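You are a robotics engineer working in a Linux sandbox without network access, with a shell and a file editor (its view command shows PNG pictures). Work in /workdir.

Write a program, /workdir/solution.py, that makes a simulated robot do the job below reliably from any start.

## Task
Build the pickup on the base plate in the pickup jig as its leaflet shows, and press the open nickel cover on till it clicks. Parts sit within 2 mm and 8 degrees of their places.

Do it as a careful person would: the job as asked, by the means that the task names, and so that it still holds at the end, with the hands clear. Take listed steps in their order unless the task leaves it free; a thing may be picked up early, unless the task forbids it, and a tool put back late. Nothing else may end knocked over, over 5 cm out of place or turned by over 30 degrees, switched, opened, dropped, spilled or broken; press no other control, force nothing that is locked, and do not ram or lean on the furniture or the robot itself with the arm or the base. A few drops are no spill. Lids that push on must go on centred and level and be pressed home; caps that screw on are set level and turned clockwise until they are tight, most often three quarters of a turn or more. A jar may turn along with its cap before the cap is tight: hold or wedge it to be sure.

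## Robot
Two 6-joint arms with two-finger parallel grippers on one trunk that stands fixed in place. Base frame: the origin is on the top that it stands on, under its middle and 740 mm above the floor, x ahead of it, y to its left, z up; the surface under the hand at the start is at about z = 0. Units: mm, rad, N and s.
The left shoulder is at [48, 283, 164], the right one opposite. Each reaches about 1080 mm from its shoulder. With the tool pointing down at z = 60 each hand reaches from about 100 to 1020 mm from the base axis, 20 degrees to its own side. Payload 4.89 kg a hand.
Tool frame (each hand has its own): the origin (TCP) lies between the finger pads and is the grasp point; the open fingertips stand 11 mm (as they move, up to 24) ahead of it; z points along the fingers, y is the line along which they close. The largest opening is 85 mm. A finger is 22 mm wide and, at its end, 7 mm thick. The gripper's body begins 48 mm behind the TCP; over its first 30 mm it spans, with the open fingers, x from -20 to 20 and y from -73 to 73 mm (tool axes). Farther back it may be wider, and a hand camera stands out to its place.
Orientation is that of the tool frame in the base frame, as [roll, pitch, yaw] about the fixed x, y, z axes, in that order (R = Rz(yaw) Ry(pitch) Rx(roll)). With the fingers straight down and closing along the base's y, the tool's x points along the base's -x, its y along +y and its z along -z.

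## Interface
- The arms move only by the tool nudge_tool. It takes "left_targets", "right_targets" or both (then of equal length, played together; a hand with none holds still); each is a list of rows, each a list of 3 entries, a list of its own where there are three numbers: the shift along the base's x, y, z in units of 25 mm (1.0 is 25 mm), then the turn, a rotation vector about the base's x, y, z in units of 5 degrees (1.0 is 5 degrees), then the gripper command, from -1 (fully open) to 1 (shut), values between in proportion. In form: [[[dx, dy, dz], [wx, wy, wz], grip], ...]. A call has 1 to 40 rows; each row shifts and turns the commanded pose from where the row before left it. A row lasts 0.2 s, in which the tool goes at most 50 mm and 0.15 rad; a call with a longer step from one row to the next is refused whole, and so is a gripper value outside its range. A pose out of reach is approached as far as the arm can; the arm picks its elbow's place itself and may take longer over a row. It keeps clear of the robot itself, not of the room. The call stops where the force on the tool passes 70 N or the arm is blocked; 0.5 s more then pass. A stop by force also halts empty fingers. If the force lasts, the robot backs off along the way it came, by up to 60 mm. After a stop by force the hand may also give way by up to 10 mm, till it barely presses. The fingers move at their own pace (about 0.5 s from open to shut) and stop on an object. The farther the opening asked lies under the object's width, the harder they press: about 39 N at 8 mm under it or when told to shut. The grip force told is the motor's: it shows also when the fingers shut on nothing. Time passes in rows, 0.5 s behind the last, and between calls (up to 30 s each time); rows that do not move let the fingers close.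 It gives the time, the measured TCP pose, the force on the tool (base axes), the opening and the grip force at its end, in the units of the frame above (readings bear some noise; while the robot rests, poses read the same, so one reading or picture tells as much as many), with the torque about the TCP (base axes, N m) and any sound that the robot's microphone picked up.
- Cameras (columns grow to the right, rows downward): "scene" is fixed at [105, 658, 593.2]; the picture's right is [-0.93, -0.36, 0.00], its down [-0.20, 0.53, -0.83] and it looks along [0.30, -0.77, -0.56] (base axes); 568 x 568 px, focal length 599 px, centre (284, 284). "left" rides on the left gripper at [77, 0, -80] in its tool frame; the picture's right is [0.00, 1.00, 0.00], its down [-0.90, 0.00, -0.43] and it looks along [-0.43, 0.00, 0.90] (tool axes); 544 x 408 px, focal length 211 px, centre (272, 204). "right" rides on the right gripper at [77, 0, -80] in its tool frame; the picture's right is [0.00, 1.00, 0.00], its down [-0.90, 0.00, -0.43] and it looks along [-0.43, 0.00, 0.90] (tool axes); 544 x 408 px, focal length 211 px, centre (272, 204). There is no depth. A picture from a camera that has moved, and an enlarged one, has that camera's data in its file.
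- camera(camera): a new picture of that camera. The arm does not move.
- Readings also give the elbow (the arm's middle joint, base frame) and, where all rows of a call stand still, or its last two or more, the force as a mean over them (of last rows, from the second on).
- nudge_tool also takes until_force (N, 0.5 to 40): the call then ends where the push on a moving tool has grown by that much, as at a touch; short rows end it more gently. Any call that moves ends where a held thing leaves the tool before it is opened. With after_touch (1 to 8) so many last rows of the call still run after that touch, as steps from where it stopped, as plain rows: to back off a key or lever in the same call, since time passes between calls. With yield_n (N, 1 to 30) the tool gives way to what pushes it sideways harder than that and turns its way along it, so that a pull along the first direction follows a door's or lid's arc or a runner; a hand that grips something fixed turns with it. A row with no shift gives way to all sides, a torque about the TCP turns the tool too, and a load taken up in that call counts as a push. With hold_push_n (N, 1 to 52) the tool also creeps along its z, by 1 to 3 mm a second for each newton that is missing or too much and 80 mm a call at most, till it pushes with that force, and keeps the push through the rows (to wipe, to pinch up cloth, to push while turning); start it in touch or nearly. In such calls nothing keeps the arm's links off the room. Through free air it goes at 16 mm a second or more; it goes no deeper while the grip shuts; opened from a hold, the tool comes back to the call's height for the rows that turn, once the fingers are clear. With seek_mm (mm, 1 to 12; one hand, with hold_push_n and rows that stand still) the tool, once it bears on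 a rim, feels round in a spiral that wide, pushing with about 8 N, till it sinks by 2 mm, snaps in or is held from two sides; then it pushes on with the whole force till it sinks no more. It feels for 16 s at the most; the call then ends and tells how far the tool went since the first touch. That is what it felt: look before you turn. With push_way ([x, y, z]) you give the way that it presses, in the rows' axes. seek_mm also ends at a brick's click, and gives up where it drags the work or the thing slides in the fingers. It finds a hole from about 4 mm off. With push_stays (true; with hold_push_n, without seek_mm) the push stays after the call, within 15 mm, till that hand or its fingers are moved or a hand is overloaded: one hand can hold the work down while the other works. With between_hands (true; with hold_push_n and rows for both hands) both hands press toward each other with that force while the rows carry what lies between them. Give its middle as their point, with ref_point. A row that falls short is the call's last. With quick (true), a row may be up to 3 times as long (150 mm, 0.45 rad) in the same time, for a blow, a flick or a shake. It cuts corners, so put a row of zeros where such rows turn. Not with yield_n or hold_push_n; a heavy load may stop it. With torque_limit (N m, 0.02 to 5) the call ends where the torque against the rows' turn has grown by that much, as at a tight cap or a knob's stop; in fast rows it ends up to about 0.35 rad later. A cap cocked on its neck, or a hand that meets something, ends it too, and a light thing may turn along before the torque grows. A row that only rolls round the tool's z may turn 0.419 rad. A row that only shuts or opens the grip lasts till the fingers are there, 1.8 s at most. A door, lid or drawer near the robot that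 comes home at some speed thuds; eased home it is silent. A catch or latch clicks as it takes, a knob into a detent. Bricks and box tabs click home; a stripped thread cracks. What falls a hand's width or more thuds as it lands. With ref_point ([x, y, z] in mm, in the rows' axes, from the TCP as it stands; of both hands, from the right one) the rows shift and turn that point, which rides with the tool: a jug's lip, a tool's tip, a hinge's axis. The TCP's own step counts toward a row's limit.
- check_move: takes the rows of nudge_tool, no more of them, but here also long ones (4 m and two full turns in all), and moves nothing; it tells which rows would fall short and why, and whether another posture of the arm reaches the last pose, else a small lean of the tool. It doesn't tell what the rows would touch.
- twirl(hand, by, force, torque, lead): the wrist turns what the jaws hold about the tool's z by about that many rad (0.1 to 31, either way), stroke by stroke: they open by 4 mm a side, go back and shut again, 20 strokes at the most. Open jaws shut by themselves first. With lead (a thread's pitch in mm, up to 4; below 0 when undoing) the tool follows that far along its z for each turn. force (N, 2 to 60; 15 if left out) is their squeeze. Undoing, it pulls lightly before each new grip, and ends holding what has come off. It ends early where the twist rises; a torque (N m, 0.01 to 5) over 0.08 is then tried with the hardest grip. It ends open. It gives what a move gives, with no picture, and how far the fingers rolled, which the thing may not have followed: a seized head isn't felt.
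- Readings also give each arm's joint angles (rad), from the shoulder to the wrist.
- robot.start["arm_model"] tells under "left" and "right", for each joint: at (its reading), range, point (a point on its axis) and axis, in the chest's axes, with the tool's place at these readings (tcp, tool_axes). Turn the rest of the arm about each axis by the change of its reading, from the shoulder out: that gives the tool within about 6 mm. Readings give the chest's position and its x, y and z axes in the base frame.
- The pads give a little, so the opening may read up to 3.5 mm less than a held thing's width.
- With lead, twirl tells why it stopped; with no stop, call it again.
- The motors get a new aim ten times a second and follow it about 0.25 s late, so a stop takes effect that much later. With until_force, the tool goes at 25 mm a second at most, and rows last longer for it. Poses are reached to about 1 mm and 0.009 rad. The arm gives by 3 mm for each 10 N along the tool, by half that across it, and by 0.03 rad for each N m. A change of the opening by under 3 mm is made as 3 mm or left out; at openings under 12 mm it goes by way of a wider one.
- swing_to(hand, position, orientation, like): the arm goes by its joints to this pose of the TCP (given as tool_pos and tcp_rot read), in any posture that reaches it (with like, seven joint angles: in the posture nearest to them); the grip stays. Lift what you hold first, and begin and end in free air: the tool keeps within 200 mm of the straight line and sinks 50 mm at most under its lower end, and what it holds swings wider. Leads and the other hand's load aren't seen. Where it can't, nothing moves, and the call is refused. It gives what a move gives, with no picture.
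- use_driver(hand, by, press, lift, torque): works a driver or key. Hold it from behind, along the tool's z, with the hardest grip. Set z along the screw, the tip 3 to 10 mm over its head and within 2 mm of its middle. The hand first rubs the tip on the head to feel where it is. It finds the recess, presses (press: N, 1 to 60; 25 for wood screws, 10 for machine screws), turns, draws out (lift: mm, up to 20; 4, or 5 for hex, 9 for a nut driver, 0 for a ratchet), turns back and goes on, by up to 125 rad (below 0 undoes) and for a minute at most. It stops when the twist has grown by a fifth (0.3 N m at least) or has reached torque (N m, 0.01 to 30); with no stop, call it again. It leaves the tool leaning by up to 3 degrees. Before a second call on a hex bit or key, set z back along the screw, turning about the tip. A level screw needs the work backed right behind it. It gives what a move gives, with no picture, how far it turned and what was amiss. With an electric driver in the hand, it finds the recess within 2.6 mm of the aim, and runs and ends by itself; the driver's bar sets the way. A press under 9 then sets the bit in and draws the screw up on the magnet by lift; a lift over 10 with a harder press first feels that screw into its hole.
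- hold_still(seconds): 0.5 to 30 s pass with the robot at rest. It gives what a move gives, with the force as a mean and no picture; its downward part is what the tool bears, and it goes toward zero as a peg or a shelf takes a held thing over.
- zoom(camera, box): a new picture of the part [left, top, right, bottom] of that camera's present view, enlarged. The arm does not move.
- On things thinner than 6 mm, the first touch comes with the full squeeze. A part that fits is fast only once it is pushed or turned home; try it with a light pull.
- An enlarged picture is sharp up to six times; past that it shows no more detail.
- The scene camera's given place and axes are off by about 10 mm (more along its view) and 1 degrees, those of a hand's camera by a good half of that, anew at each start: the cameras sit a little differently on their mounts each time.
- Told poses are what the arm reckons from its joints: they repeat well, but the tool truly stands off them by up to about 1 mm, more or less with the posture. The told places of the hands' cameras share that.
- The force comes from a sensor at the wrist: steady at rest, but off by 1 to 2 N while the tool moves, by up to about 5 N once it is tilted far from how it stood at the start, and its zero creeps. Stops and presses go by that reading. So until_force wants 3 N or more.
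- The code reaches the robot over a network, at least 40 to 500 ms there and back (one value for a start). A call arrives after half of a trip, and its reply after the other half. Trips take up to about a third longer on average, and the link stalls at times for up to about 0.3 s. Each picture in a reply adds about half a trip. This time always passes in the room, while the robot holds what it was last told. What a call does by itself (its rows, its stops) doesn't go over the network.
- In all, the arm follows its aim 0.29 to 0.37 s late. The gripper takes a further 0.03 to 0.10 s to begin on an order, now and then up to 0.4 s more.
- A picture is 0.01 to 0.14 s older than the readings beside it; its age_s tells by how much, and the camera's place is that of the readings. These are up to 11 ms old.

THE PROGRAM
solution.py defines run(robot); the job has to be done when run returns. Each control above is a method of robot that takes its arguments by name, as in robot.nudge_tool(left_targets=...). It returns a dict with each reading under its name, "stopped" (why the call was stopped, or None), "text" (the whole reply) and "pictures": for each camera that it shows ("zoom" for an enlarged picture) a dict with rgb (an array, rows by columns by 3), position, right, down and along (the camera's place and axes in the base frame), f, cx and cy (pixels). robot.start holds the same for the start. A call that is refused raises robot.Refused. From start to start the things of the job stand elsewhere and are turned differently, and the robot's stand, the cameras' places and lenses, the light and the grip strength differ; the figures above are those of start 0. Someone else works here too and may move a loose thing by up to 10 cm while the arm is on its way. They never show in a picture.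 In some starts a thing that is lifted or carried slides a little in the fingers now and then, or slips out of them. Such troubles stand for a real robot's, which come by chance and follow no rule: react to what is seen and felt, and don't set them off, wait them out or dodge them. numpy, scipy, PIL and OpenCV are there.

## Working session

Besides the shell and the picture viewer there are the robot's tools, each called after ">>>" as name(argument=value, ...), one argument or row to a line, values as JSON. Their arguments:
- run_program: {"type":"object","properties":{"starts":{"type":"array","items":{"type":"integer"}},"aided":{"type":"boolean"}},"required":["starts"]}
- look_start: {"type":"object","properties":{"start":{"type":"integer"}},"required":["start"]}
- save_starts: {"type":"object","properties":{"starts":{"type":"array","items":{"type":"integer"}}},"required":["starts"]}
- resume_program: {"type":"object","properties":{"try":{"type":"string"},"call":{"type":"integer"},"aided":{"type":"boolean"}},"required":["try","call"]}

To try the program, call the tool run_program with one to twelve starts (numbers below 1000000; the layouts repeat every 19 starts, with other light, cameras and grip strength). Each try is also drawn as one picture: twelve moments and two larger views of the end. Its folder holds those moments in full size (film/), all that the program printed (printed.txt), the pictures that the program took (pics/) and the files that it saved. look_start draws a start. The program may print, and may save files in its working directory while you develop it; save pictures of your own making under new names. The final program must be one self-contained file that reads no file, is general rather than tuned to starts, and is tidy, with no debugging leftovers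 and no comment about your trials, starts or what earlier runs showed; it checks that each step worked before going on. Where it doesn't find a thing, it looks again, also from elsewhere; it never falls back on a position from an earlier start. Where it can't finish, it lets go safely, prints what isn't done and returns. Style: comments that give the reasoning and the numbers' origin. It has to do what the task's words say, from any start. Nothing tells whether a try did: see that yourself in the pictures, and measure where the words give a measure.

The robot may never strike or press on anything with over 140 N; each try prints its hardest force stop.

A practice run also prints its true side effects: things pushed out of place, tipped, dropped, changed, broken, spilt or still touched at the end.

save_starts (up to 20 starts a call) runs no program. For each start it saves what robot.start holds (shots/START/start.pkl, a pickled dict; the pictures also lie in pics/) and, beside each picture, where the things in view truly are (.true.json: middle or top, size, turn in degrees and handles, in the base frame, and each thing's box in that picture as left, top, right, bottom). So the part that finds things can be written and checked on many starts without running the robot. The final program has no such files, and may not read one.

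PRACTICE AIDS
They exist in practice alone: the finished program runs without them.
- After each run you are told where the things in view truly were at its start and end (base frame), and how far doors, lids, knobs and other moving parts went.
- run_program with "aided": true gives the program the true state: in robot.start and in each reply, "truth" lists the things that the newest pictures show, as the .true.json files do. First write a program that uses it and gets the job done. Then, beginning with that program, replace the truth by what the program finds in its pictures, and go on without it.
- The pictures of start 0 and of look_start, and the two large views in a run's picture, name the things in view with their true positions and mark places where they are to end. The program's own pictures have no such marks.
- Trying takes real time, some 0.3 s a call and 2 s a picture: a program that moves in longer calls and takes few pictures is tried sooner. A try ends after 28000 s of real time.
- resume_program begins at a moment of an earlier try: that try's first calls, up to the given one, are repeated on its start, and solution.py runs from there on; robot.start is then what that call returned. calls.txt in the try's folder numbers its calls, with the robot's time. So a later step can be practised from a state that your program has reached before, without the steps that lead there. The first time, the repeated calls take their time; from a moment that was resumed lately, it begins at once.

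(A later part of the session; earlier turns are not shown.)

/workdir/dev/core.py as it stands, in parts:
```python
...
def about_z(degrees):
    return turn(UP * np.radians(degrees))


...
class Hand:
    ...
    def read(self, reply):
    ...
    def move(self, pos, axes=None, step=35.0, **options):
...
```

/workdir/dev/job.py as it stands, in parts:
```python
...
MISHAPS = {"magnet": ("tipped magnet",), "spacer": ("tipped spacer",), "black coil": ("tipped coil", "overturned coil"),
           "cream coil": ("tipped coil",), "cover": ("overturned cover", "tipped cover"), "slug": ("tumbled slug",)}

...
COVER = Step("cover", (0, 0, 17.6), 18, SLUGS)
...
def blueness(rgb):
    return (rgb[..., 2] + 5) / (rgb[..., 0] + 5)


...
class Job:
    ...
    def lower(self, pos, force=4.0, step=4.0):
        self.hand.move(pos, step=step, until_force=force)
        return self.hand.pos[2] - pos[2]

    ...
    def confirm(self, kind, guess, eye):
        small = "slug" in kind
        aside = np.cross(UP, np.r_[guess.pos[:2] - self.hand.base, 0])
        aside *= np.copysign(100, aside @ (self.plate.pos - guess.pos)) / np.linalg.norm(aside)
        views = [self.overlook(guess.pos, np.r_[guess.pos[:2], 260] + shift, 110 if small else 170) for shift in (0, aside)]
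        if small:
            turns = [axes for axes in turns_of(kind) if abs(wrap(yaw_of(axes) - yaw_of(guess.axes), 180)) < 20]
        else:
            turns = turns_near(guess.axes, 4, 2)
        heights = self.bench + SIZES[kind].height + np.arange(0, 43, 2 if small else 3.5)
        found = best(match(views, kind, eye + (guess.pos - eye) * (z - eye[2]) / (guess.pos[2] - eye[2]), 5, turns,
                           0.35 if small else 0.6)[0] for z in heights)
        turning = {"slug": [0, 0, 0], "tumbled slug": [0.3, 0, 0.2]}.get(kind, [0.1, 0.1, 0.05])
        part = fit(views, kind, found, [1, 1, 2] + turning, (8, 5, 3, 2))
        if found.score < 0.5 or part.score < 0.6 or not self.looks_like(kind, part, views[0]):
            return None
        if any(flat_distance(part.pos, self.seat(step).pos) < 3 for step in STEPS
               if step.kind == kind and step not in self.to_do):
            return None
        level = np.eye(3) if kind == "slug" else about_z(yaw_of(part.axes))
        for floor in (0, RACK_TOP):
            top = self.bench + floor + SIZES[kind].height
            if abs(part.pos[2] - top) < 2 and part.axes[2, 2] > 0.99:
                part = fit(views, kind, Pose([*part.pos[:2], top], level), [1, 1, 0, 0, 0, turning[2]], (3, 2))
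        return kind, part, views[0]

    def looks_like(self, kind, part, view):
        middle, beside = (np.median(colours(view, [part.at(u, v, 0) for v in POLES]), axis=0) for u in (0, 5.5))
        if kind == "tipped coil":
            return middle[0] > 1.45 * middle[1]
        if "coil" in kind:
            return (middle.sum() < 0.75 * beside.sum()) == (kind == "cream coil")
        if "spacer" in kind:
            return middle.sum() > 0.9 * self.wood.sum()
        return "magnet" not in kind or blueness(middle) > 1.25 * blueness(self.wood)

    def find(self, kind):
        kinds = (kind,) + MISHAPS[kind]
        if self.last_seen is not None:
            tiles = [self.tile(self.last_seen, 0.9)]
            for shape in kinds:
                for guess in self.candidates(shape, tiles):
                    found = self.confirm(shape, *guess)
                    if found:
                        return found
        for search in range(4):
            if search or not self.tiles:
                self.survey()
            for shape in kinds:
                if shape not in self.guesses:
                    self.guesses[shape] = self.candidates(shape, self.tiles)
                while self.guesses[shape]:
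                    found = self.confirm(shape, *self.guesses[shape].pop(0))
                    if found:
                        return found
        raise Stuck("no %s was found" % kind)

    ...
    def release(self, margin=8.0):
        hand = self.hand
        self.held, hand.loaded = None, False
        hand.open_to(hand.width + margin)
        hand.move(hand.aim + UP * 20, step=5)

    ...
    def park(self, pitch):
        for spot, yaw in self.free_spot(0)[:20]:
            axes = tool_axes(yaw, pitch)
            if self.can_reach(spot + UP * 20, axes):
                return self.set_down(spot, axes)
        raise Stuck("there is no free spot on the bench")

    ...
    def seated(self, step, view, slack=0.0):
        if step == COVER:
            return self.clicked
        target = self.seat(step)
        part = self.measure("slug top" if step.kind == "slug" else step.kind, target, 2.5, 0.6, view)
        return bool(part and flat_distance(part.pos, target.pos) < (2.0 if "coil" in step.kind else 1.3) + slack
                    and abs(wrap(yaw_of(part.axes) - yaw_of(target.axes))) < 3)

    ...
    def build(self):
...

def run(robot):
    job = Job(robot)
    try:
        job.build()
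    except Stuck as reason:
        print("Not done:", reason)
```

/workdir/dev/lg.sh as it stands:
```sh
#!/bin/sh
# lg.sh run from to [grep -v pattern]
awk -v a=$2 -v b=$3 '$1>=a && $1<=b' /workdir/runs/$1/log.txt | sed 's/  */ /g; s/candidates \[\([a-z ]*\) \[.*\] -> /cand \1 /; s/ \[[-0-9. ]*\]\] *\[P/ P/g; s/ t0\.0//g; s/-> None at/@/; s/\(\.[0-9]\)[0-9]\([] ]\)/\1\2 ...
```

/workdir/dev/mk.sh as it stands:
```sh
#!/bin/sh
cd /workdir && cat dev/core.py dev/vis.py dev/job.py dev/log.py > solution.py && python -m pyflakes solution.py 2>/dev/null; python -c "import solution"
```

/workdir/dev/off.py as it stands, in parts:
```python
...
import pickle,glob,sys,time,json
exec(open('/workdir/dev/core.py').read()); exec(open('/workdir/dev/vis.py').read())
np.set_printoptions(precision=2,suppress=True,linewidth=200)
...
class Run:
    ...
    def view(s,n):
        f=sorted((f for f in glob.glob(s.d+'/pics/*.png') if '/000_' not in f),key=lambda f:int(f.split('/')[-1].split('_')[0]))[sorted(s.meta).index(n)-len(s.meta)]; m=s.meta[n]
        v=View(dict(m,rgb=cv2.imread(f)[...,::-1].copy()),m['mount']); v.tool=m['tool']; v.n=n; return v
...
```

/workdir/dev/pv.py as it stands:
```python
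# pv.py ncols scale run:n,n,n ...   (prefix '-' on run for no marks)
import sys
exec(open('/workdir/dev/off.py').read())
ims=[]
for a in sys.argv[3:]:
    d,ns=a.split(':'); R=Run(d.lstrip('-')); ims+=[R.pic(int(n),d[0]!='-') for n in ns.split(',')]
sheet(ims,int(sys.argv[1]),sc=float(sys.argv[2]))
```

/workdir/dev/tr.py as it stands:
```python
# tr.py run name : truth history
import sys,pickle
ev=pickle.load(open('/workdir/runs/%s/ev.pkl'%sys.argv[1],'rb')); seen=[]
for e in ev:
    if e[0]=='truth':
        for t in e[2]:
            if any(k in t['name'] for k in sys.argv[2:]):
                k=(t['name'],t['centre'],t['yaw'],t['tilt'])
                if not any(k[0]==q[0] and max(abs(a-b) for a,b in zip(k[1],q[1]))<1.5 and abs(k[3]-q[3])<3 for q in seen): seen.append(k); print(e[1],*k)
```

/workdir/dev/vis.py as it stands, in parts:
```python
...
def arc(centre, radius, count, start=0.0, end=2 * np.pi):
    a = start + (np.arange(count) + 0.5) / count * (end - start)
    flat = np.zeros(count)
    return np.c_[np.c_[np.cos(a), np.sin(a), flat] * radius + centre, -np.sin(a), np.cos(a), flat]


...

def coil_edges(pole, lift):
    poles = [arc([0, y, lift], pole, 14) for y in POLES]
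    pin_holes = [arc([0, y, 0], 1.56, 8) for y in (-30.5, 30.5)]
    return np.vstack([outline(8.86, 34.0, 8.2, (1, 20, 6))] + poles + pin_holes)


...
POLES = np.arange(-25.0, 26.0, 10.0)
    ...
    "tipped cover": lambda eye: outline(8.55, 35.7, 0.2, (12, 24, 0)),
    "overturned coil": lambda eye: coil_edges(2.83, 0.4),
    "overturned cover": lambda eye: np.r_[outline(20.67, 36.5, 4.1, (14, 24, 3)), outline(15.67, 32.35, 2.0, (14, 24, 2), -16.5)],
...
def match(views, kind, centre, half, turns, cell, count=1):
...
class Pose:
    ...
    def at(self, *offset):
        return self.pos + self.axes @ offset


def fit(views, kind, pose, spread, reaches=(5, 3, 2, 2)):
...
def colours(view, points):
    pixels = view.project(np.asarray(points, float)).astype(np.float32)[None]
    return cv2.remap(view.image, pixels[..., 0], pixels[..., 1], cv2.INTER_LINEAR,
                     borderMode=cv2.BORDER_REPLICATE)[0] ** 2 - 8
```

```bash
cd /workdir && ls runs | tail -8; ls runs/028_start1; grep -n "FOUND\|turn_over\|Lost\|Stuck\|EXC" runs/028_start1/log.txt | head -60; python3 dev/tr.py 028_start1 coil cover | tail -60
```

```text
021_start8
022_start1
023_start1
024_start1
025_start1
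026_start1
027_start1
028_start1
calls.txt
ev.pkl
film
film.png
log.txt
pics
printed.txt
solution.py
5:  25 FOUND tipped coil
6:  25 > turn_over [tipped coil P(431.38 368.32 17.67 y78.2 t0.0 s0.83) V23] t=350
28:  69 FOUND tipped coil
29:  69 > turn_over [tipped coil P(435.90 436.20 17.67 y83.9 t0.0 s0.84) V67] t=415
45:  93 FOUND black coil
46:  93 > turn_over [black coil P(436.59 445.01 10.97 y83.6 t0.0 s0.98) V91] t=463
63: 117 FOUND tipped coil
64: 117 > turn_over [tipped coil P(438.14 448.27 17.67 y84.1 t0.0 s0.88) V115] t=511
98: 185 FOUND cream coil
99: 185 > turn_over [cream coil P(297.03 741.05 10.97 y-18.2 t0.0 s0.99) V183] t=652
120: 229 FOUND cream coil
121: 229 > turn_over [cream coil P(446.56 496.92 10.97 y-89.1 t0.0 s1.00) V227] t=719
138: 253 FOUND tipped coil
139: 253 > turn_over [tipped coil P(445.47 508.66 17.67 y-87.8 t0.0 s0.88) V251] t=767
167: 305 FOUND cover
168: 305 > turn_over [cover P(401.35 745.23 17.07 y-78.5 t0.0 s0.99) V303] t=879
189: 349 FOUND cover
190: 349 > turn_over [cover P(335.49 217.84 17.07 y47.0 t0.0 s0.89) V347] t=944
210: 381 FOUND tipped cover
211: 381 > turn_over [tipped cover P(340.54 222.40 41.27 y47.3 t0.0 s0.89) V379] t=998
230: 414 FOUND overturned cover
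231: 414 > turn_over [overturned cover P(333.44 214.65 17.07 y46.5 t0.0 s0.77) V412] t=1056
251: 446 FOUND tipped cover
252: 446 > turn_over [tipped cover P(339.79 221.89 41.27 y47.2 t0.0 s0.83) V444] t=1109
82 black screw coil [437.0, 447.0, 85.0] -6.0 4
83 black screw coil [437.0, 447.0, 29.0] -6.0 4
84 black screw coil [437.0, 447.0, 10.0] -6.0 4
85 black screw coil [437.0, 446.0, 6.0] -7.0 0
103 black screw coil [436.0, 444.0, 12.0] -7.0 0
104 black screw coil [436.0, 444.0, 83.0] -7.0 0
106 black screw coil [438.0, 450.0, 85.0] -7.0 86
107 black screw coil [438.0, 450.0, 28.0] -7.0 86
108 black screw coil [438.0, 450.0, 9.0] -7.0 86
109 black screw coil [438.0, 449.0, 9.0] -6.0 90
127 black screw coil [437.0, 448.0, 16.0] -7.0 90
128 black screw coil [437.0, 448.0, 86.0] -7.0 90
130 black screw coil [437.0, 447.0, 85.0] -7.0 176
131 black screw coil [437.0, 447.0, 29.0] -7.0 176
132 black screw coil [437.0, 447.0, 10.0] -7.0 176
133 black screw coil [437.0, 445.0, 6.0] -9.0 180
215 cream slug coil [296.0, 742.0, 14.0] -109.0 0
216 cream slug coil [296.0, 742.0, 81.0] -109.0 0
218 cream slug coil [446.0, 498.0, 82.0] 1.0 0
219 cream slug coil [446.0, 498.0, 23.0] 1.0 0
220 cream slug coil [446.0, 498.0, 6.0] 1.0 0
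239 cream slug coil [445.0, 497.0, 12.0] 0.0 0
242 cream slug coil [446.0, 510.0, 85.0] 1.0 86
243 cream slug coil [445.0, 510.0, 29.0] 1.0 86
244 cream slug coil [445.0, 510.0, 10.0] 1.0 86
245 cream slug coil [445.0, 510.0, 9.0] 2.0 90
263 cream slug coil [446.0, 509.0, 16.0] 2.0 90
264 cream slug coil [445.0, 509.0, 86.0] 2.0 90
266 cream slug coil [445.0, 506.0, 84.0] 1.0 176
267 cream slug coil [445.0, 506.0, 28.0] 1.0 176
268 cream slug coil [445.0, 507.0, 9.0] 1.0 176
269 cream slug coil [445.0, 507.0, 6.0] -2.0 180
335 open nickel cover [401.0, 746.0, 16.0] -169.0 0
336 open nickel cover [401.0, 746.0, 83.0] -169.0 0
338 open nickel cover [336.0, 219.0, 82.0] -43.0 0
339 open nickel cover [336.0, 219.0, 22.0] -43.0 0
340 open nickel cover [336.0, 219.0, 9.0] -43.0 0
359 open nickel cover [335.0, 218.0, 16.0] -44.0 0
360 open nickel cover [335.0, 218.0, 88.0] -44.0 0
362 open nickel cover [341.0, 224.0, 87.0] -43.0 86
363 open nickel cover [341.0, 224.0, 30.0] -43.0 86
364 open nickel cover [341.0, 224.0, 21.0] -43.0 86
365 open nickel cover [341.0, 223.0, 20.0] -43.0 90
392 open nickel cover [340.0, 223.0, 28.0] -43.0 90
393 open nickel cover [339.0, 223.0, 99.0] -43.0 90
395 open nickel cover [333.0, 215.0, 88.0] -44.0 176
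396 open nickel cover [333.0, 215.0, 31.0] -44.0 176
397 open nickel cover [334.0, 215.0, 11.0] -44.0 176
398 open nickel cover [333.0, 215.0, 9.0] -44.0 180
424 open nickel cover [332.0, 215.0, 15.0] -44.0 180
425 open nickel cover [332.0, 215.0, 87.0] -44.0 180
427 open nickel cover [341.0, 224.0, 86.0] -43.0 94
428 open nickel cover [341.0, 224.0, 29.0] -43.0 94
429 open nickel cover [341.0, 224.0, 21.0] -43.0 94
456 open nickel cover [339.0, 223.0, 20.0] -43.0 90
457 open nickel cover [338.0, 222.0, 27.0] -43.0 90
460 open nickel cover [333.0, 215.0, 88.0] -43.0 4
461 open nickel cover [333.0, 215.0, 30.0] -43.0 4
462 open nickel cover [334.0, 215.0, 11.0] -43.0 4
463 open nickel cover [333.0, 215.0, 9.0] -42.0 0
```

```bash
cd /workdir && dev/lg.sh 028_start1 133 186 ; dev/lg.sh 028_start1 269 305; grep confirm runs/028_start1/log.txt | tail -12 | cut -c1-220
```

```text
 133 open_to [75.6] @ [435.4 438.6 19.5] F [0.5 -1.4 -0.2] w 75.6 q 0.1 
 137 cand black coil []
 137 cand tipped coil [[P(355.5 494.5 31.6 y-8.0 s0.65) P(376.5 466.5 47.6 y4.0 s0.62) P(374.5 517.5 47.6 y-0.0 s0.60) [431.1 435.5 352.0]]]
 141 confirm [tipped coil P(355.5 494.5 31.6 y-8.0 s0.65) [431.1 435.5 352.0]] -> None m0.4 P(354.4 500.7 20.5 y-7.8 t2.5 s0.21)
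 145 confirm [tipped coil P(376.5 466.5 47.6 y4.0 s0.62) [431.1 435.5 352.0]] -> None m0.5 P(370.1 468.5 30.1 y1.9 t1.6 s0.28)
 149 confirm [tipped coil P(374.5 517.5 47.6 y-0.0 s0.60) [431.1 435.5 352.0]] -> None m0.4 P(369.6 530.3 17.3 y0.3 t1.2 s0.24)
 149 cand overturned coil []
 149 cand black coil [[P(296.5 741.3 10.9 y-20.0 s0.90) [309.0 666.4 348.2]]]
 153 confirm [black coil P(296.5 741.3 10.9 y-20.0 s0.90) [309.0 666.4 348.2]] -> None m0.9 P(297.2 740.8 12.6 y-18.2 t0.6 s0.79)
 153 cand tipped coil [[P(398.5 752.3 47.6 y-80.0 s0.74) P(349.5 502.3 17.6 y-0.0 s0.71) P(333.5 497.3 31.6 y-0.0 s0.66) P(372.5 525.3 47.6 y-0.0 s0.63) P(434.5 367.3 17.6 y80.0 s0.62) P(370
 157 confirm [tipped coil P(398.5 752.3 47.6 y-80.0 s0.74) [400.9 666.9 349.4]] -> None m0.5 P(397.2 759.5 20.1 y-78.7 t2.1 s0.37)
 161 confirm [tipped coil P(349.5 502.3 17.6 y-0.0 s0.71) [320.1 524.4 350.5]] -> None m0.6 P(346.4 501.5 34.5 y0.4 t4.0 s0.52)
 165 confirm [tipped coil P(333.5 497.3 31.6 y-0.0 s0.66) [320.1 524.4 350.5]] -> None m0.4 P(333.3 502.4 53.1 y-1.7 t2.1 s0.41)
 169 confirm [tipped coil P(372.5 525.3 47.6 y-0.0 s0.63) [401.2 520.8 351.9]] -> None m0.4 P(369.8 529.7 18.1 y0.3 t1.3 s0.24)
 173 confirm [tipped coil P(434.5 367.3 17.6 y80.0 s0.62) [399.8 374.3 353.6]] -> None m0.0 P(430.5 363.9 56.1 y84.0 s0.00)
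 177 confirm [tipped coil P(370.5 468.3 17.6 y4.0 s0.60) [401.2 520.8 351.9]] -> None m0.6 P(370.1 467.6 18.3 y1.8 t1.3 s0.29)
 177 cand overturned coil [[P(296.5 741.3 10.9 y-20.0 s0.90) [309.0 666.4 348.2]]]
 181 confirm [overturned coil P(296.5 741.3 10.9 y-20.0 s0.90) [309.0 666.4 348.2]] -> None m0.9 P(297.0 741.0 11.2 y-18.2 t0.2 s0.85)
 181 no survey
 181 cand cream coil [[P(296.5 741.3 10.9 y-20.0 s0.91) [309.0 666.4 348.2]]]
 185 confirm [cream coil P(296.5 741.3 10.9 y-20.0 s0.91) [309.0 666.4 348.2]] -> [cream coil P(297.0 741.0 10.9 y-18.2 s0.99) V183] m0.9 P(297.0 741.0 11.3 y-18.2 t0.3 s0.98)
 185 FOUND cream coil
 185 > turn_over [cream coil P(297.0 741.0 10.9 y-18.2 s0.99) V183] t=652
 185 > survey [] t=652
 269 open_to [75.6] @ [444.8 498.2 19.4] F [1.0 -1.3 0.3] w 75.6 q 0.1 
 273 cand cream coil []
 273 cand tipped coil [[P(357.9 499.1 17.6 y-0.0 s0.68) P(375.9 522.1 47.6 y-0.0 s0.61) [437.2 490.1 351.5]]]
 277 confirm [tipped coil P(357.9 499.1 17.6 y-0.0 s0.68) [437.2 490.1 351.5]] -> None m0.4 P(366.9 500.9 36.7 y0.5 t1.8 s0.26)
 281 confirm [tipped coil P(375.9 522.1 47.6 y-0.0 s0.61) [437.2 490.1 351.5]] -> None m0.4 P(369.9 530.3 17.0 y0.6 t1.6 s0.29)
 281 cand cream coil [[P(295.5 741.3 10.9 y-20.0 s0.90) [296.0 605.3 349.7]]]
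 285 confirm [cream coil P(295.5 741.3 10.9 y-20.0 s0.90) [296.0 605.3 349.7]] -> None m0.0 P(298.7 731.6 49.2 y-20.1 t1.1 s0.01)
 285 cand tipped coil [[P(397.5 746.3 47.6 y-80.0 s0.76) P(345.5 503.3 17.6 y-0.0 s0.72) P(322.5 495.3 17.6 y4.0 s0.70) P(349.5 487.3 47.6 y-0.0 s0.68) [388.3 459.4 353.1]]]
 289 confirm [tipped coil P(397.5 746.3 47.6 y-80.0 s0.76) [388.1 606.3 349.8]] -> None m0.5 P(398.7 759.9 18.2 y-78.7 t3.8 s0.41)
 293 confirm [tipped coil P(345.5 503.3 17.6 y-0.0 s0.72) [388.3 459.4 353.1]] -> None m0.6 P(345.9 503.7 20.5 y0.9 t2.2 s0.50)
 297 confirm [tipped coil P(322.5 495.3 17.6 y4.0 s0.70) [336.6 467.8 351.9]] -> None m0.6 P(323.5 492.4 37.2 y0.5 t3.0 s0.47)
 301 confirm [tipped coil P(349.5 487.3 47.6 y-0.0 s0.68) [388.3 459.4 353.1]] -> None m0.6 P(347.1 489.2 24.4 y-0.6 t4.1 s0.39)
 301 no survey
 301 cand cover [[P(400.5 745.3 17.0 y-80.0 s0.97) P(399.5 730.3 47.0 y-80.0 s0.77) P(333.5 499.3 31.0 y-0.0 s0.70) P(265.5 177.3 47.0 y-0.0 s0.67) [321.7 302.8 353.7]]]
 305 confirm [cover P(400.5 745.3 17.0 y-80.0 s0.97) [388.1 606.3 349.8]] -> [cover P(401.3 745.2 17.0 y-78.5 s0.99) V303] m0.9 P(401.4 745.2 17.5 y-78.6 t0.2 s1.00)
 305 FOUND cover
 305 > turn_over [cover P(401.3 745.2 17.0 y-78.5 s0.99) V303] t=879
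 305 > survey [] t=879
 301 confirm [tipped coil P(349.57 487.37 47.67 y-0.0 t0.0 s0.68) [388.32 459.48 353.18]] -> None m0.65 P(347.18 489.25 24.49 y-0.6 t4.1 s0.39)
 305 confirm [cover P(400.57 745.37 17.07 y-80.0 t0.0 s0.97) [388.18 606.31 349.82]] -> [cover P(401.35 745.23 17.07 y-78.5 t0.0 s0.99) V303] m0.99 P(401.42 745.20 17.56 y-78.6 t0.2 s1.00)
 349 confirm [cover P(335.10 218.20 17.07 y48.0 t0.0 s0.98) [339.92 236.40 352.68]] -> [cover P(335.49 217.84 17.07 y47.0 t0.0 s0.89) V347] m0.98 P(335.54 217.87 17.70 y47.0 t0.5 s0.99)
 373 confirm [cover P(267.80 170.60 47.07 y-0.0 t0.0 s0.64) [340.28 237.19 352.48]] -> None m0.58 P(259.17 164.02 15.81 y0.1 t2.3 s0.42)
 377 confirm [overturned cover P(263.80 164.60 17.07 y-0.0 t0.0 s0.64) [340.28 237.19 352.48]] -> None m0.52 P(264.05 163.91 17.44 y0.5 t2.1 s0.48)
 381 confirm [tipped cover P(339.80 222.60 41.27 y48.0 t0.0 s0.93) [340.28 237.19 352.48]] -> [tipped cover P(340.54 222.40 41.27 y47.3 t0.0 s0.89) V379] m0.91 P(340.52 222.37 40.85 y47.3 t0.6 s0.84)
 406 confirm [cover P(333.20 215.40 17.07 y48.0 t0.0 s0.88) [339.61 238.08 352.41]] -> None m0.72 P(333.37 214.89 17.83 y46.5 t0.3 s0.57)
 410 confirm [cover P(267.20 171.40 47.07 y-0.0 t0.0 s0.66) [339.61 238.08 352.41]] -> None m0.59 P(259.27 163.80 16.21 y0.4 t1.4 s0.40)
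 414 confirm [overturned cover P(332.20 215.40 17.07 y48.0 t0.0 s0.94) [339.61 238.08 352.41]] -> [overturned cover P(333.44 214.65 17.07 y46.5 t0.0 s0.77) V412] m0.96 P(333.52 214.84 17.97 y46.4 t0.5 s0.99)
 438 confirm [cover P(267.40 171.00 47.07 y-0.0 t0.0 s0.66) [339.37 237.07 351.89]] -> None m0.58 P(259.32 164.18 15.22 y0.2 t6.1 s0.42)
 442 confirm [overturned cover P(263.40 169.00 31.07 y-0.0 t0.0 s0.61) [339.37 237.07 351.89]] -> None m0.53 P(264.37 163.93 17.78 y0.4 t1.9 s0.44)
 446 confirm [tipped cover P(339.40 222.00 41.27 y48.0 t0.0 s0.93) [339.37 237.07 351.89]] -> [tipped cover P(339.79 221.89 41.27 y47.2 t0.0 s0.83) V444] m0.90 P(339.93 221.81 41.60 y47.1 t1.0 s0.94)
```

```bash
cd /workdir && python3 dev/pv.py 3 0.9 -028_start1:137,273,91,183,412,347
```

```text
(no output)
```

View /workdir/pics/a.png

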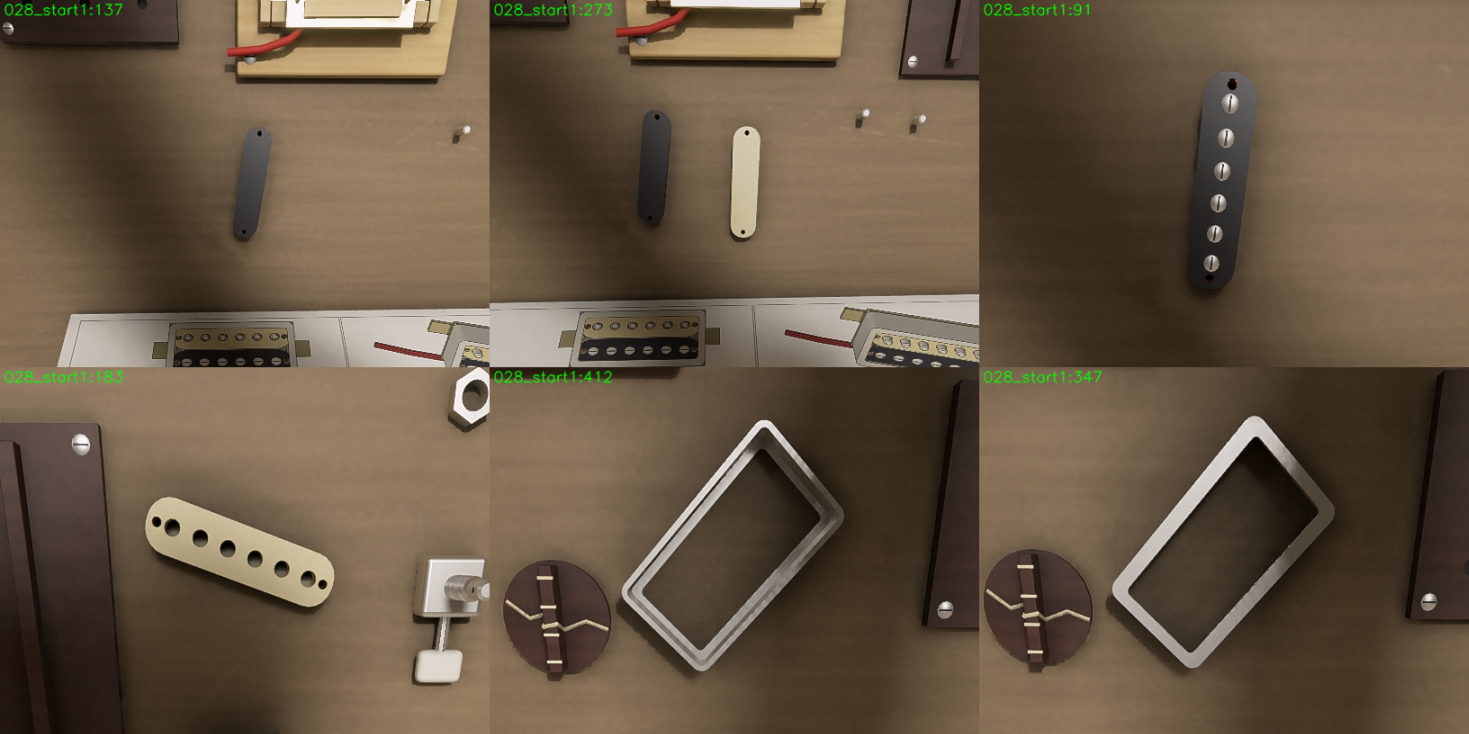

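```bash
cd /workdir
python3 - <<'E'
import re
p='/workdir/dev/vis.py'; s=open(p).read()
s=s.replace('''def coil_edges(pole, lift):
    poles = [arc([0, y, lift], pole, 14) for y in POLES]
''','''def coil_edges(pole=0.0, lift=0.0):
    poles = [arc([0, y, lift], pole, 14) for y in POLES if pole]
''').replace('"overturned coil": lambda eye: coil_edges(2.83, 0.4),','"overturned coil": lambda eye: coil_edges(),')
open(p,'w').write(s)
p='/workdir/dev/job.py'; s=open(p).read()
s=s.replace('''"cream coil": ("tipped coil",), "cover"''','''"cream coil": ("tipped coil", "overturned coil"), "cover"''')
s=s.replace("not self.looks_like(kind, part, views[0]):","not self.looks_like(kind, part, views):")
a=s.index("    def looks_like("); b=s.index("    def find(self")
s=s[:a]+'''    def looks_like(self, kind, part, views):
        def colour(offsets):
            return np.median(colours(views[0], [part.at(u, v + w, 0) for v in POLES for u, w in offsets]), axis=0)

        def rival(shape):
            return fit(views, shape, part, [0.3, 0.3, 0.5, 0, 0, 0], (3, 2)).score

        middle = colour([(-1, -1), (-1, 1), (1, -1), (1, 1)])
        if kind in ("cover", "overturned cover"):
            return part.score > rival("overturned cover" if kind == "cover" else "cover")
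        if kind == "overturned coil":
            return rival("cream coil") < 0.68
        if kind == "tipped coil":
            return middle[0] > 1.45 * middle[1]
        if "coil" in kind:
            return (middle.sum() < 0.75 * colour([(-5.5, 0), (5.5, 0)]).sum()) == (kind == "cream coil")
        if "spacer" in kind:
            return middle.sum() > 0.9 * self.wood.sum()
        return "magnet" not in kind or blueness(middle) > 1.25 * blueness(self.wood)

'''+s[b:]
s=s.replace('''        if step == COVER:
            return self.clicked
        target''','''        if step == COVER and not self.clicked:
            return False
        target''')
a=s.index("def run(robot)")
s=s[:a].rstrip()+'''

    def stand_clear(self):
        if self.held:
            try:
                self.park(0)
            except (Lost, Stuck):
                self.lower([*self.hand.aim[:2], self.bench + 25], 3.0)
                self.release()
        if self.hand:
            self.hand.move([*self.hand.aim[:2], max(self.hand.aim[2], 220)], step=15)


def run(robot):
    job = Job(robot)
    try:
        job.build()
    except (Stuck, robot.Refused) as reason:
        print("Stopped: %s. Not fitted: %s." % (reason, ", ".join(step.kind for step in job.to_do)))
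    job.stand_clear()
'''
open(p,'w').write(s)
E
dev/mk.sh
cat > /tmp/t.py <<'E'
exec(open('/workdir/dev/off.py').read())
R=Run('028_start1')
for n,pos in ((137,(437,445,11)),(273,(445,507,11)),(273,(437,445,11))):
    v=R.view(n); p=match([v],'overturned coil',pos,25,[about_z(a) for a in range(-88,89,4)],1.0)[0]; print(p.pos,p.score, fit([v],'overturned coil',p,[1,1,0,0,0,.05]).score, fit([v],'cream coil',p,[1,1,0,0,0,.05]).score)
for e in R.ev:
    if e[0]=='fit' and len(e[1])==2 and e[5]>.55:
        vs=[R.view(n) for n in e[1]]; p=Pose(e[3],e[4])
        if 'cover' in e[2] and 'tipped' not in e[2]: print(e[1],e[2],e[5],[fit(vs,k,p,[.3,.3,.5,0,0,0],(3,2)).score for k in('cover','overturned cover')])
        if e[2] in('black coil','cream coil'):
            c=lambda o: np.median(colours(vs[0],[p.at(u,v+w,0) for v in POLES for u,w in o]),axis=0).sum()
            print(e[1],e[2],e[5],fit(vs,'cream coil',p,[.3,.3,.5,0,0,0],(3,2)).score,c([(-1,-1),(-1,1),(1,-1),(1,1)])/c([(-5.5,0),(5.5,0)]))
E
python3 /tmp/t.py
```

```text
[436. 444.  11.] 0.8413838148117065 0.9327999353408813 0.46691444516181946
[445. 506.  11.] 0.9568742513656616 1.0 0.4944969117641449
[437. 444.  11.] 0.8236417770385742 0.7514489889144897 0.36586084961891174
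[91, 93] black coil 0.9787522554397583 0.9425420165061951 2.9231133
[91, 93] black coil 0.9787875413894653 0.9455865025520325 2.9312603
[151, 153] black coil 0.7861445546150208 0.9638554453849792 0.1648294
[183, 185] cream coil 0.9849397540092468 0.9879518151283264 0.14836979
[183, 185] cream coil 0.9939758777618408 0.9879518151283264 0.14345375
[227, 229] cream coil 1.0 1.0 0.06755374
[227, 229] cream coil 1.0 1.0 0.069473475
[303, 305] cover 0.9970930218696594 [0.9970930218696594, 0.7018702626228333]
[303, 305] cover 0.9941860437393188 [1.0, 0.6818673014640808]
[347, 349] cover 0.9912790656089783 [0.9912790656089783, 0.6344541311264038]
[347, 349] cover 0.8924418687820435 [0.9970930218696594, 0.6699959635734558]
[404, 406] cover 0.5689989328384399 [0.5661820769309998, 0.979651153087616]
[412, 414] overturned cover 0.9941860437393188 [0.5946323275566101, 0.9941860437393188]
[412, 414] overturned cover 0.7674418687820435 [0.5959362387657166, 0.9360465407371521]
```

>>> run_program(
  starts=[0,8],
  aided=true,
)

```text
start 0: the program ran to its end; ended at 1780 s after 1182 calls; force stops 0; side effects: rz worn tipped; rz worn was pushed out of place; picture: runs/029_start0/film.png
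truly, at the start (base frame, mm): bar magnet middle [306.0, 158.0, 16.0], turned -92.0 degrees; maple spacer middle [278.0, 150.0, 16.0], turned -90.0 degrees; maple spacer middle [362.0, 150.0, 16.0], turned -90.0 degrees; cream slug coil middle [454.0, -200.0, 6.0], turned -1.0 degrees; black screw coil middle [205.0, -15.0, 6.0], turned -102.0 degrees; pole slug middle [307.0, 235.0, 7.0], turned 97.0 degrees; open nickel cover middle [457.0, -32.0, 9.0], turned 16.0 degrees; pickup leaflet middle [629.0, 0.0, 133.0], turned -90.0 degrees; brass tuner washer middle [400.0, 340.0, 15.0], turned -90.0 degrees; brass tuner washer middle [400.0, 380.0, 15.0], turned -90.0 degrees; pickup base plate middle [341.0, -13.0, 24.0], turned -90.0 degrees; brass tuner washer middle [400.0, 420.0, 15.0], turned -90.0 degrees; ukulele tuner middle [319.0, 318.0, 21.0], turned -90.0 degrees; cracked bridge middle [355.0, -350.0, 8.0], turned -90.0 degrees; ukulele tuner middle [319.0, 368.0, 21.0], turned -90.0 degrees; brass tuner washer middle [400.0, 460.0, 15.0], turned -90.0 degrees
truly, at the end (base frame, mm): bar magnet middle [335.0, -2.0, 28.0], turned -90.0 degrees; maple spacer middle [347.0, -1.0, 28.0], turned -89.0 degrees; maple spacer middle [322.0, -1.0, 28.0], turned -91.0 degrees; cream slug coil middle [326.0, -1.0, 35.0], turned -89.0 degrees; black screw coil middle [345.0, -1.0, 35.0], turned -90.0 degrees; pole slug middle [326.0, -16.0, 38.0], turned -128.0 degrees; pole slug middle [326.0, 24.0, 38.0], turned 93.0 degrees; pole slug middle [326.0, 14.0, 38.0], turned 144.0 degrees; pole slug middle [326.0, 4.0, 38.0], turned 67.0 degrees; pole slug middle [326.0, -6.0, 38.0], turned -158.0 degrees; pole slug middle [326.0, -25.0, 38.0], turned 100.0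 degrees; open nickel cover middle [335.0, -1.0, 35.0], turned 91.0 degrees; pickup base plate middle [341.0, -14.0, 24.0], turned -90.0 degrees; cracked bridge middle [229.0, -60.0, 19.0], turned 172.0 degrees; pickup leaflet middle [629.0, 0.0, 133.0], turned -90.0 degrees; ukulele tuner middle [319.0, 318.0, 21.0], turned -90.0 degrees
 calls 1182 t 1780.2 retries 2

start 8: the program ran to its end; ended at 2581 s after 2018 calls; force stops 0; side effects: none; picture: runs/029_start8/film.png
truly, at the start (base frame, mm): bar magnet middle [307.0, 52.0, 16.0], turned -90.0 degrees; maple spacer middle [278.0, 50.0, 16.0], turned -90.0 degrees; maple spacer middle [362.0, 50.0, 16.0], turned -90.0 degrees; cream slug coil middle [460.0, -30.0, 6.0], turned 147.0 degrees; black screw coil middle [473.0, -241.0, 6.0], turned -133.0 degrees; pole slug middle [373.0, 2.0, 6.0], turned -61.0 degrees; pole slug middle [402.0, 13.0, 7.0], turned 135.0 degrees; pole slug middle [389.0, -200.0, 7.0], turned 69.0 degrees; open nickel cover middle [446.0, -113.0, 9.0], turned 67.0 degrees; pickup leaflet middle [629.0, -100.0, 133.0], turned -90.0 degrees; cracked bridge middle [355.0, -450.0, 8.0], turned -90.0 degrees; brass tuner washer middle [400.0, 240.0, 15.0], turned -90.0 degrees; pickup base plate middle [341.0, -113.0, 24.0], turned -90.0 degrees; brass thumb screw middle [320.0, -547.0, 62.0], turned -90.0 degrees; brass tuner washer middle [400.0, 280.0, 15.0], turned -90.0 degrees; brass tuner washer middle [400.0, 320.0, 15.0], turned -90.0 degrees
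truly, at the end (base frame, mm): bar magnet middle [335.0, -101.0, 28.0], turned -89.0 degrees; maple spacer middle [321.0, -101.0, 28.0], turned 91.0 degrees; maple spacer middle [347.0, -101.0, 28.0], turned 91.0 degrees; cream slug coil middle [326.0, -101.0, 35.0], turned 90.0 degrees; black screw coil middle [344.0, -101.0, 35.0], turned -90.0 degrees; pole slug middle [325.0, -96.0, 38.0], turned 107.0 degrees; pole slug middle [326.0, -87.0, 38.0], turned -155.0 degrees; pole slug middle [325.0, -116.0, 38.0], turned 67.0 degrees; pole slug middle [326.0, -107.0, 38.0], turned 105.0 degrees; pole slug middle [325.0, -127.0, 38.0], turned 75.0 degrees; open nickel cover middle [446.0, -113.0, 9.0], turned 67.0 degrees; pickup base plate middle [341.0, -114.0, 24.0], turned -89.0 degrees; pickup leaflet middle [629.0, -100.0, 133.0], turned -90.0 degrees; ukulele tuner middle [319.0, 218.0, 21.0], turned -90.0 degrees; brass tuner washer middle [400.0, 240.0, 15.0], turned -90.0 degrees; cracked bridge middle [355.0, -450.0, 8.0], turned -90.0 degrees
Stopped: the slug could not be put in its place. Not fitted: slug, cover.
 calls 2018 t 2580.8 retries 32
```

```bash
cd /workdir && grep -n "attempt\|X \|!!\|turn_over\|park" runs/029_start0/log.txt | cut -c1-170; python3 dev/tr.py 029_start0 bridge
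```

```text
4:  41 > attempt [magnet(0, 0)] t=65
36:  93 > attempt [magnet(0, 0)] t=144
67: 128 > attempt [spacer(-12.6, 0)] t=195
98: 160 > attempt [spacer(12.6, 0)] t=248
128: 192 > attempt [black coil(9, 0)] t=291
167: 231 > attempt [cream coil(-9, 0)] t=352
201: 265 > attempt [slug(0, np.float64(-25.0))] t=409
235: 313 > attempt [slug(0, np.float64(-15.0))] t=472
274: 353 > attempt [slug(0, np.float64(-5.0))] t=521
306: 385 > attempt [slug(0, np.float64(5.0))] t=562
338: 416 > attempt [slug(0, np.float64(15.0))] t=601
375: 467 > attempt [slug(0, np.float64(25.0))] t=664
393: 509    X grasp Lost('the fingers did not close on the slug')
394: 509   X take Lost('the fingers did not close on the slug')
403: 515 > attempt [slug(0, np.float64(25.0))] t=720
411: 537  > turn_over [tumbled slug P(309.04 227.39 2.08 y22.7 t0.0 s0.75) V535] t=750
436: 578 > attempt [slug(0, np.float64(25.0))] t=814
505: 842  > turn_over [tumbled slug P(365.71 -349.32 16.08 y90.5 t0.0 s0.59) V840] t=1236
530: 883 > attempt [slug(0, np.float64(25.0))] t=1298
540: 913  > turn_over [tumbled slug P(233.90 -41.06 16.08 y-10.3 t0.0 s0.55) V911] t=1336
559: 933 > attempt [slug(0, np.float64(25.0))] t=1372
592:1047  > turn_over [tumbled slug P(174.41 -60.22 2.08 y14.1 t0.0 s0.76) V1045] t=1550
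617:1088 > attempt [slug(0, np.float64(25.0))] t=1614
621:1094  > turn_over [tumbled slug P(434.51 -108.26 2.08 y-13.3 t0.0 s0.70) V1092] t=1625
641:1115 > attempt [slug(0, np.float64(25.0))] t=1670
674:1147 > attempt [cover(0, 0)] t=1711
711:1175     !! snap None
1 cracked bridge [355.0, -350.0, 8.0] -90.0 0
52 new bridge [320.0, -520.0, 58.0] -90.0 0
872 cracked bridge [355.0, -350.0, 16.0] -90.0 0
873 cracked bridge [355.0, -350.0, 67.0] -90.0 0
875 cracked bridge [236.0, -31.0, 67.0] 172.0 1
876 cracked bridge [236.0, -31.0, 15.0] 172.0 0
877 cracked bridge [236.0, -31.0, 8.0] 172.0 0
924 cracked bridge [237.0, -31.0, 70.0] 173.0 1
926 cracked bridge [232.0, -64.0, 67.0] 172.0 86
927 cracked bridge [232.0, -64.0, 20.0] 172.0 86
928 cracked bridge [231.0, -60.0, 19.0] 172.0 96
929 cracked bridge [229.0, -60.0, 19.0] 172.0 95
```

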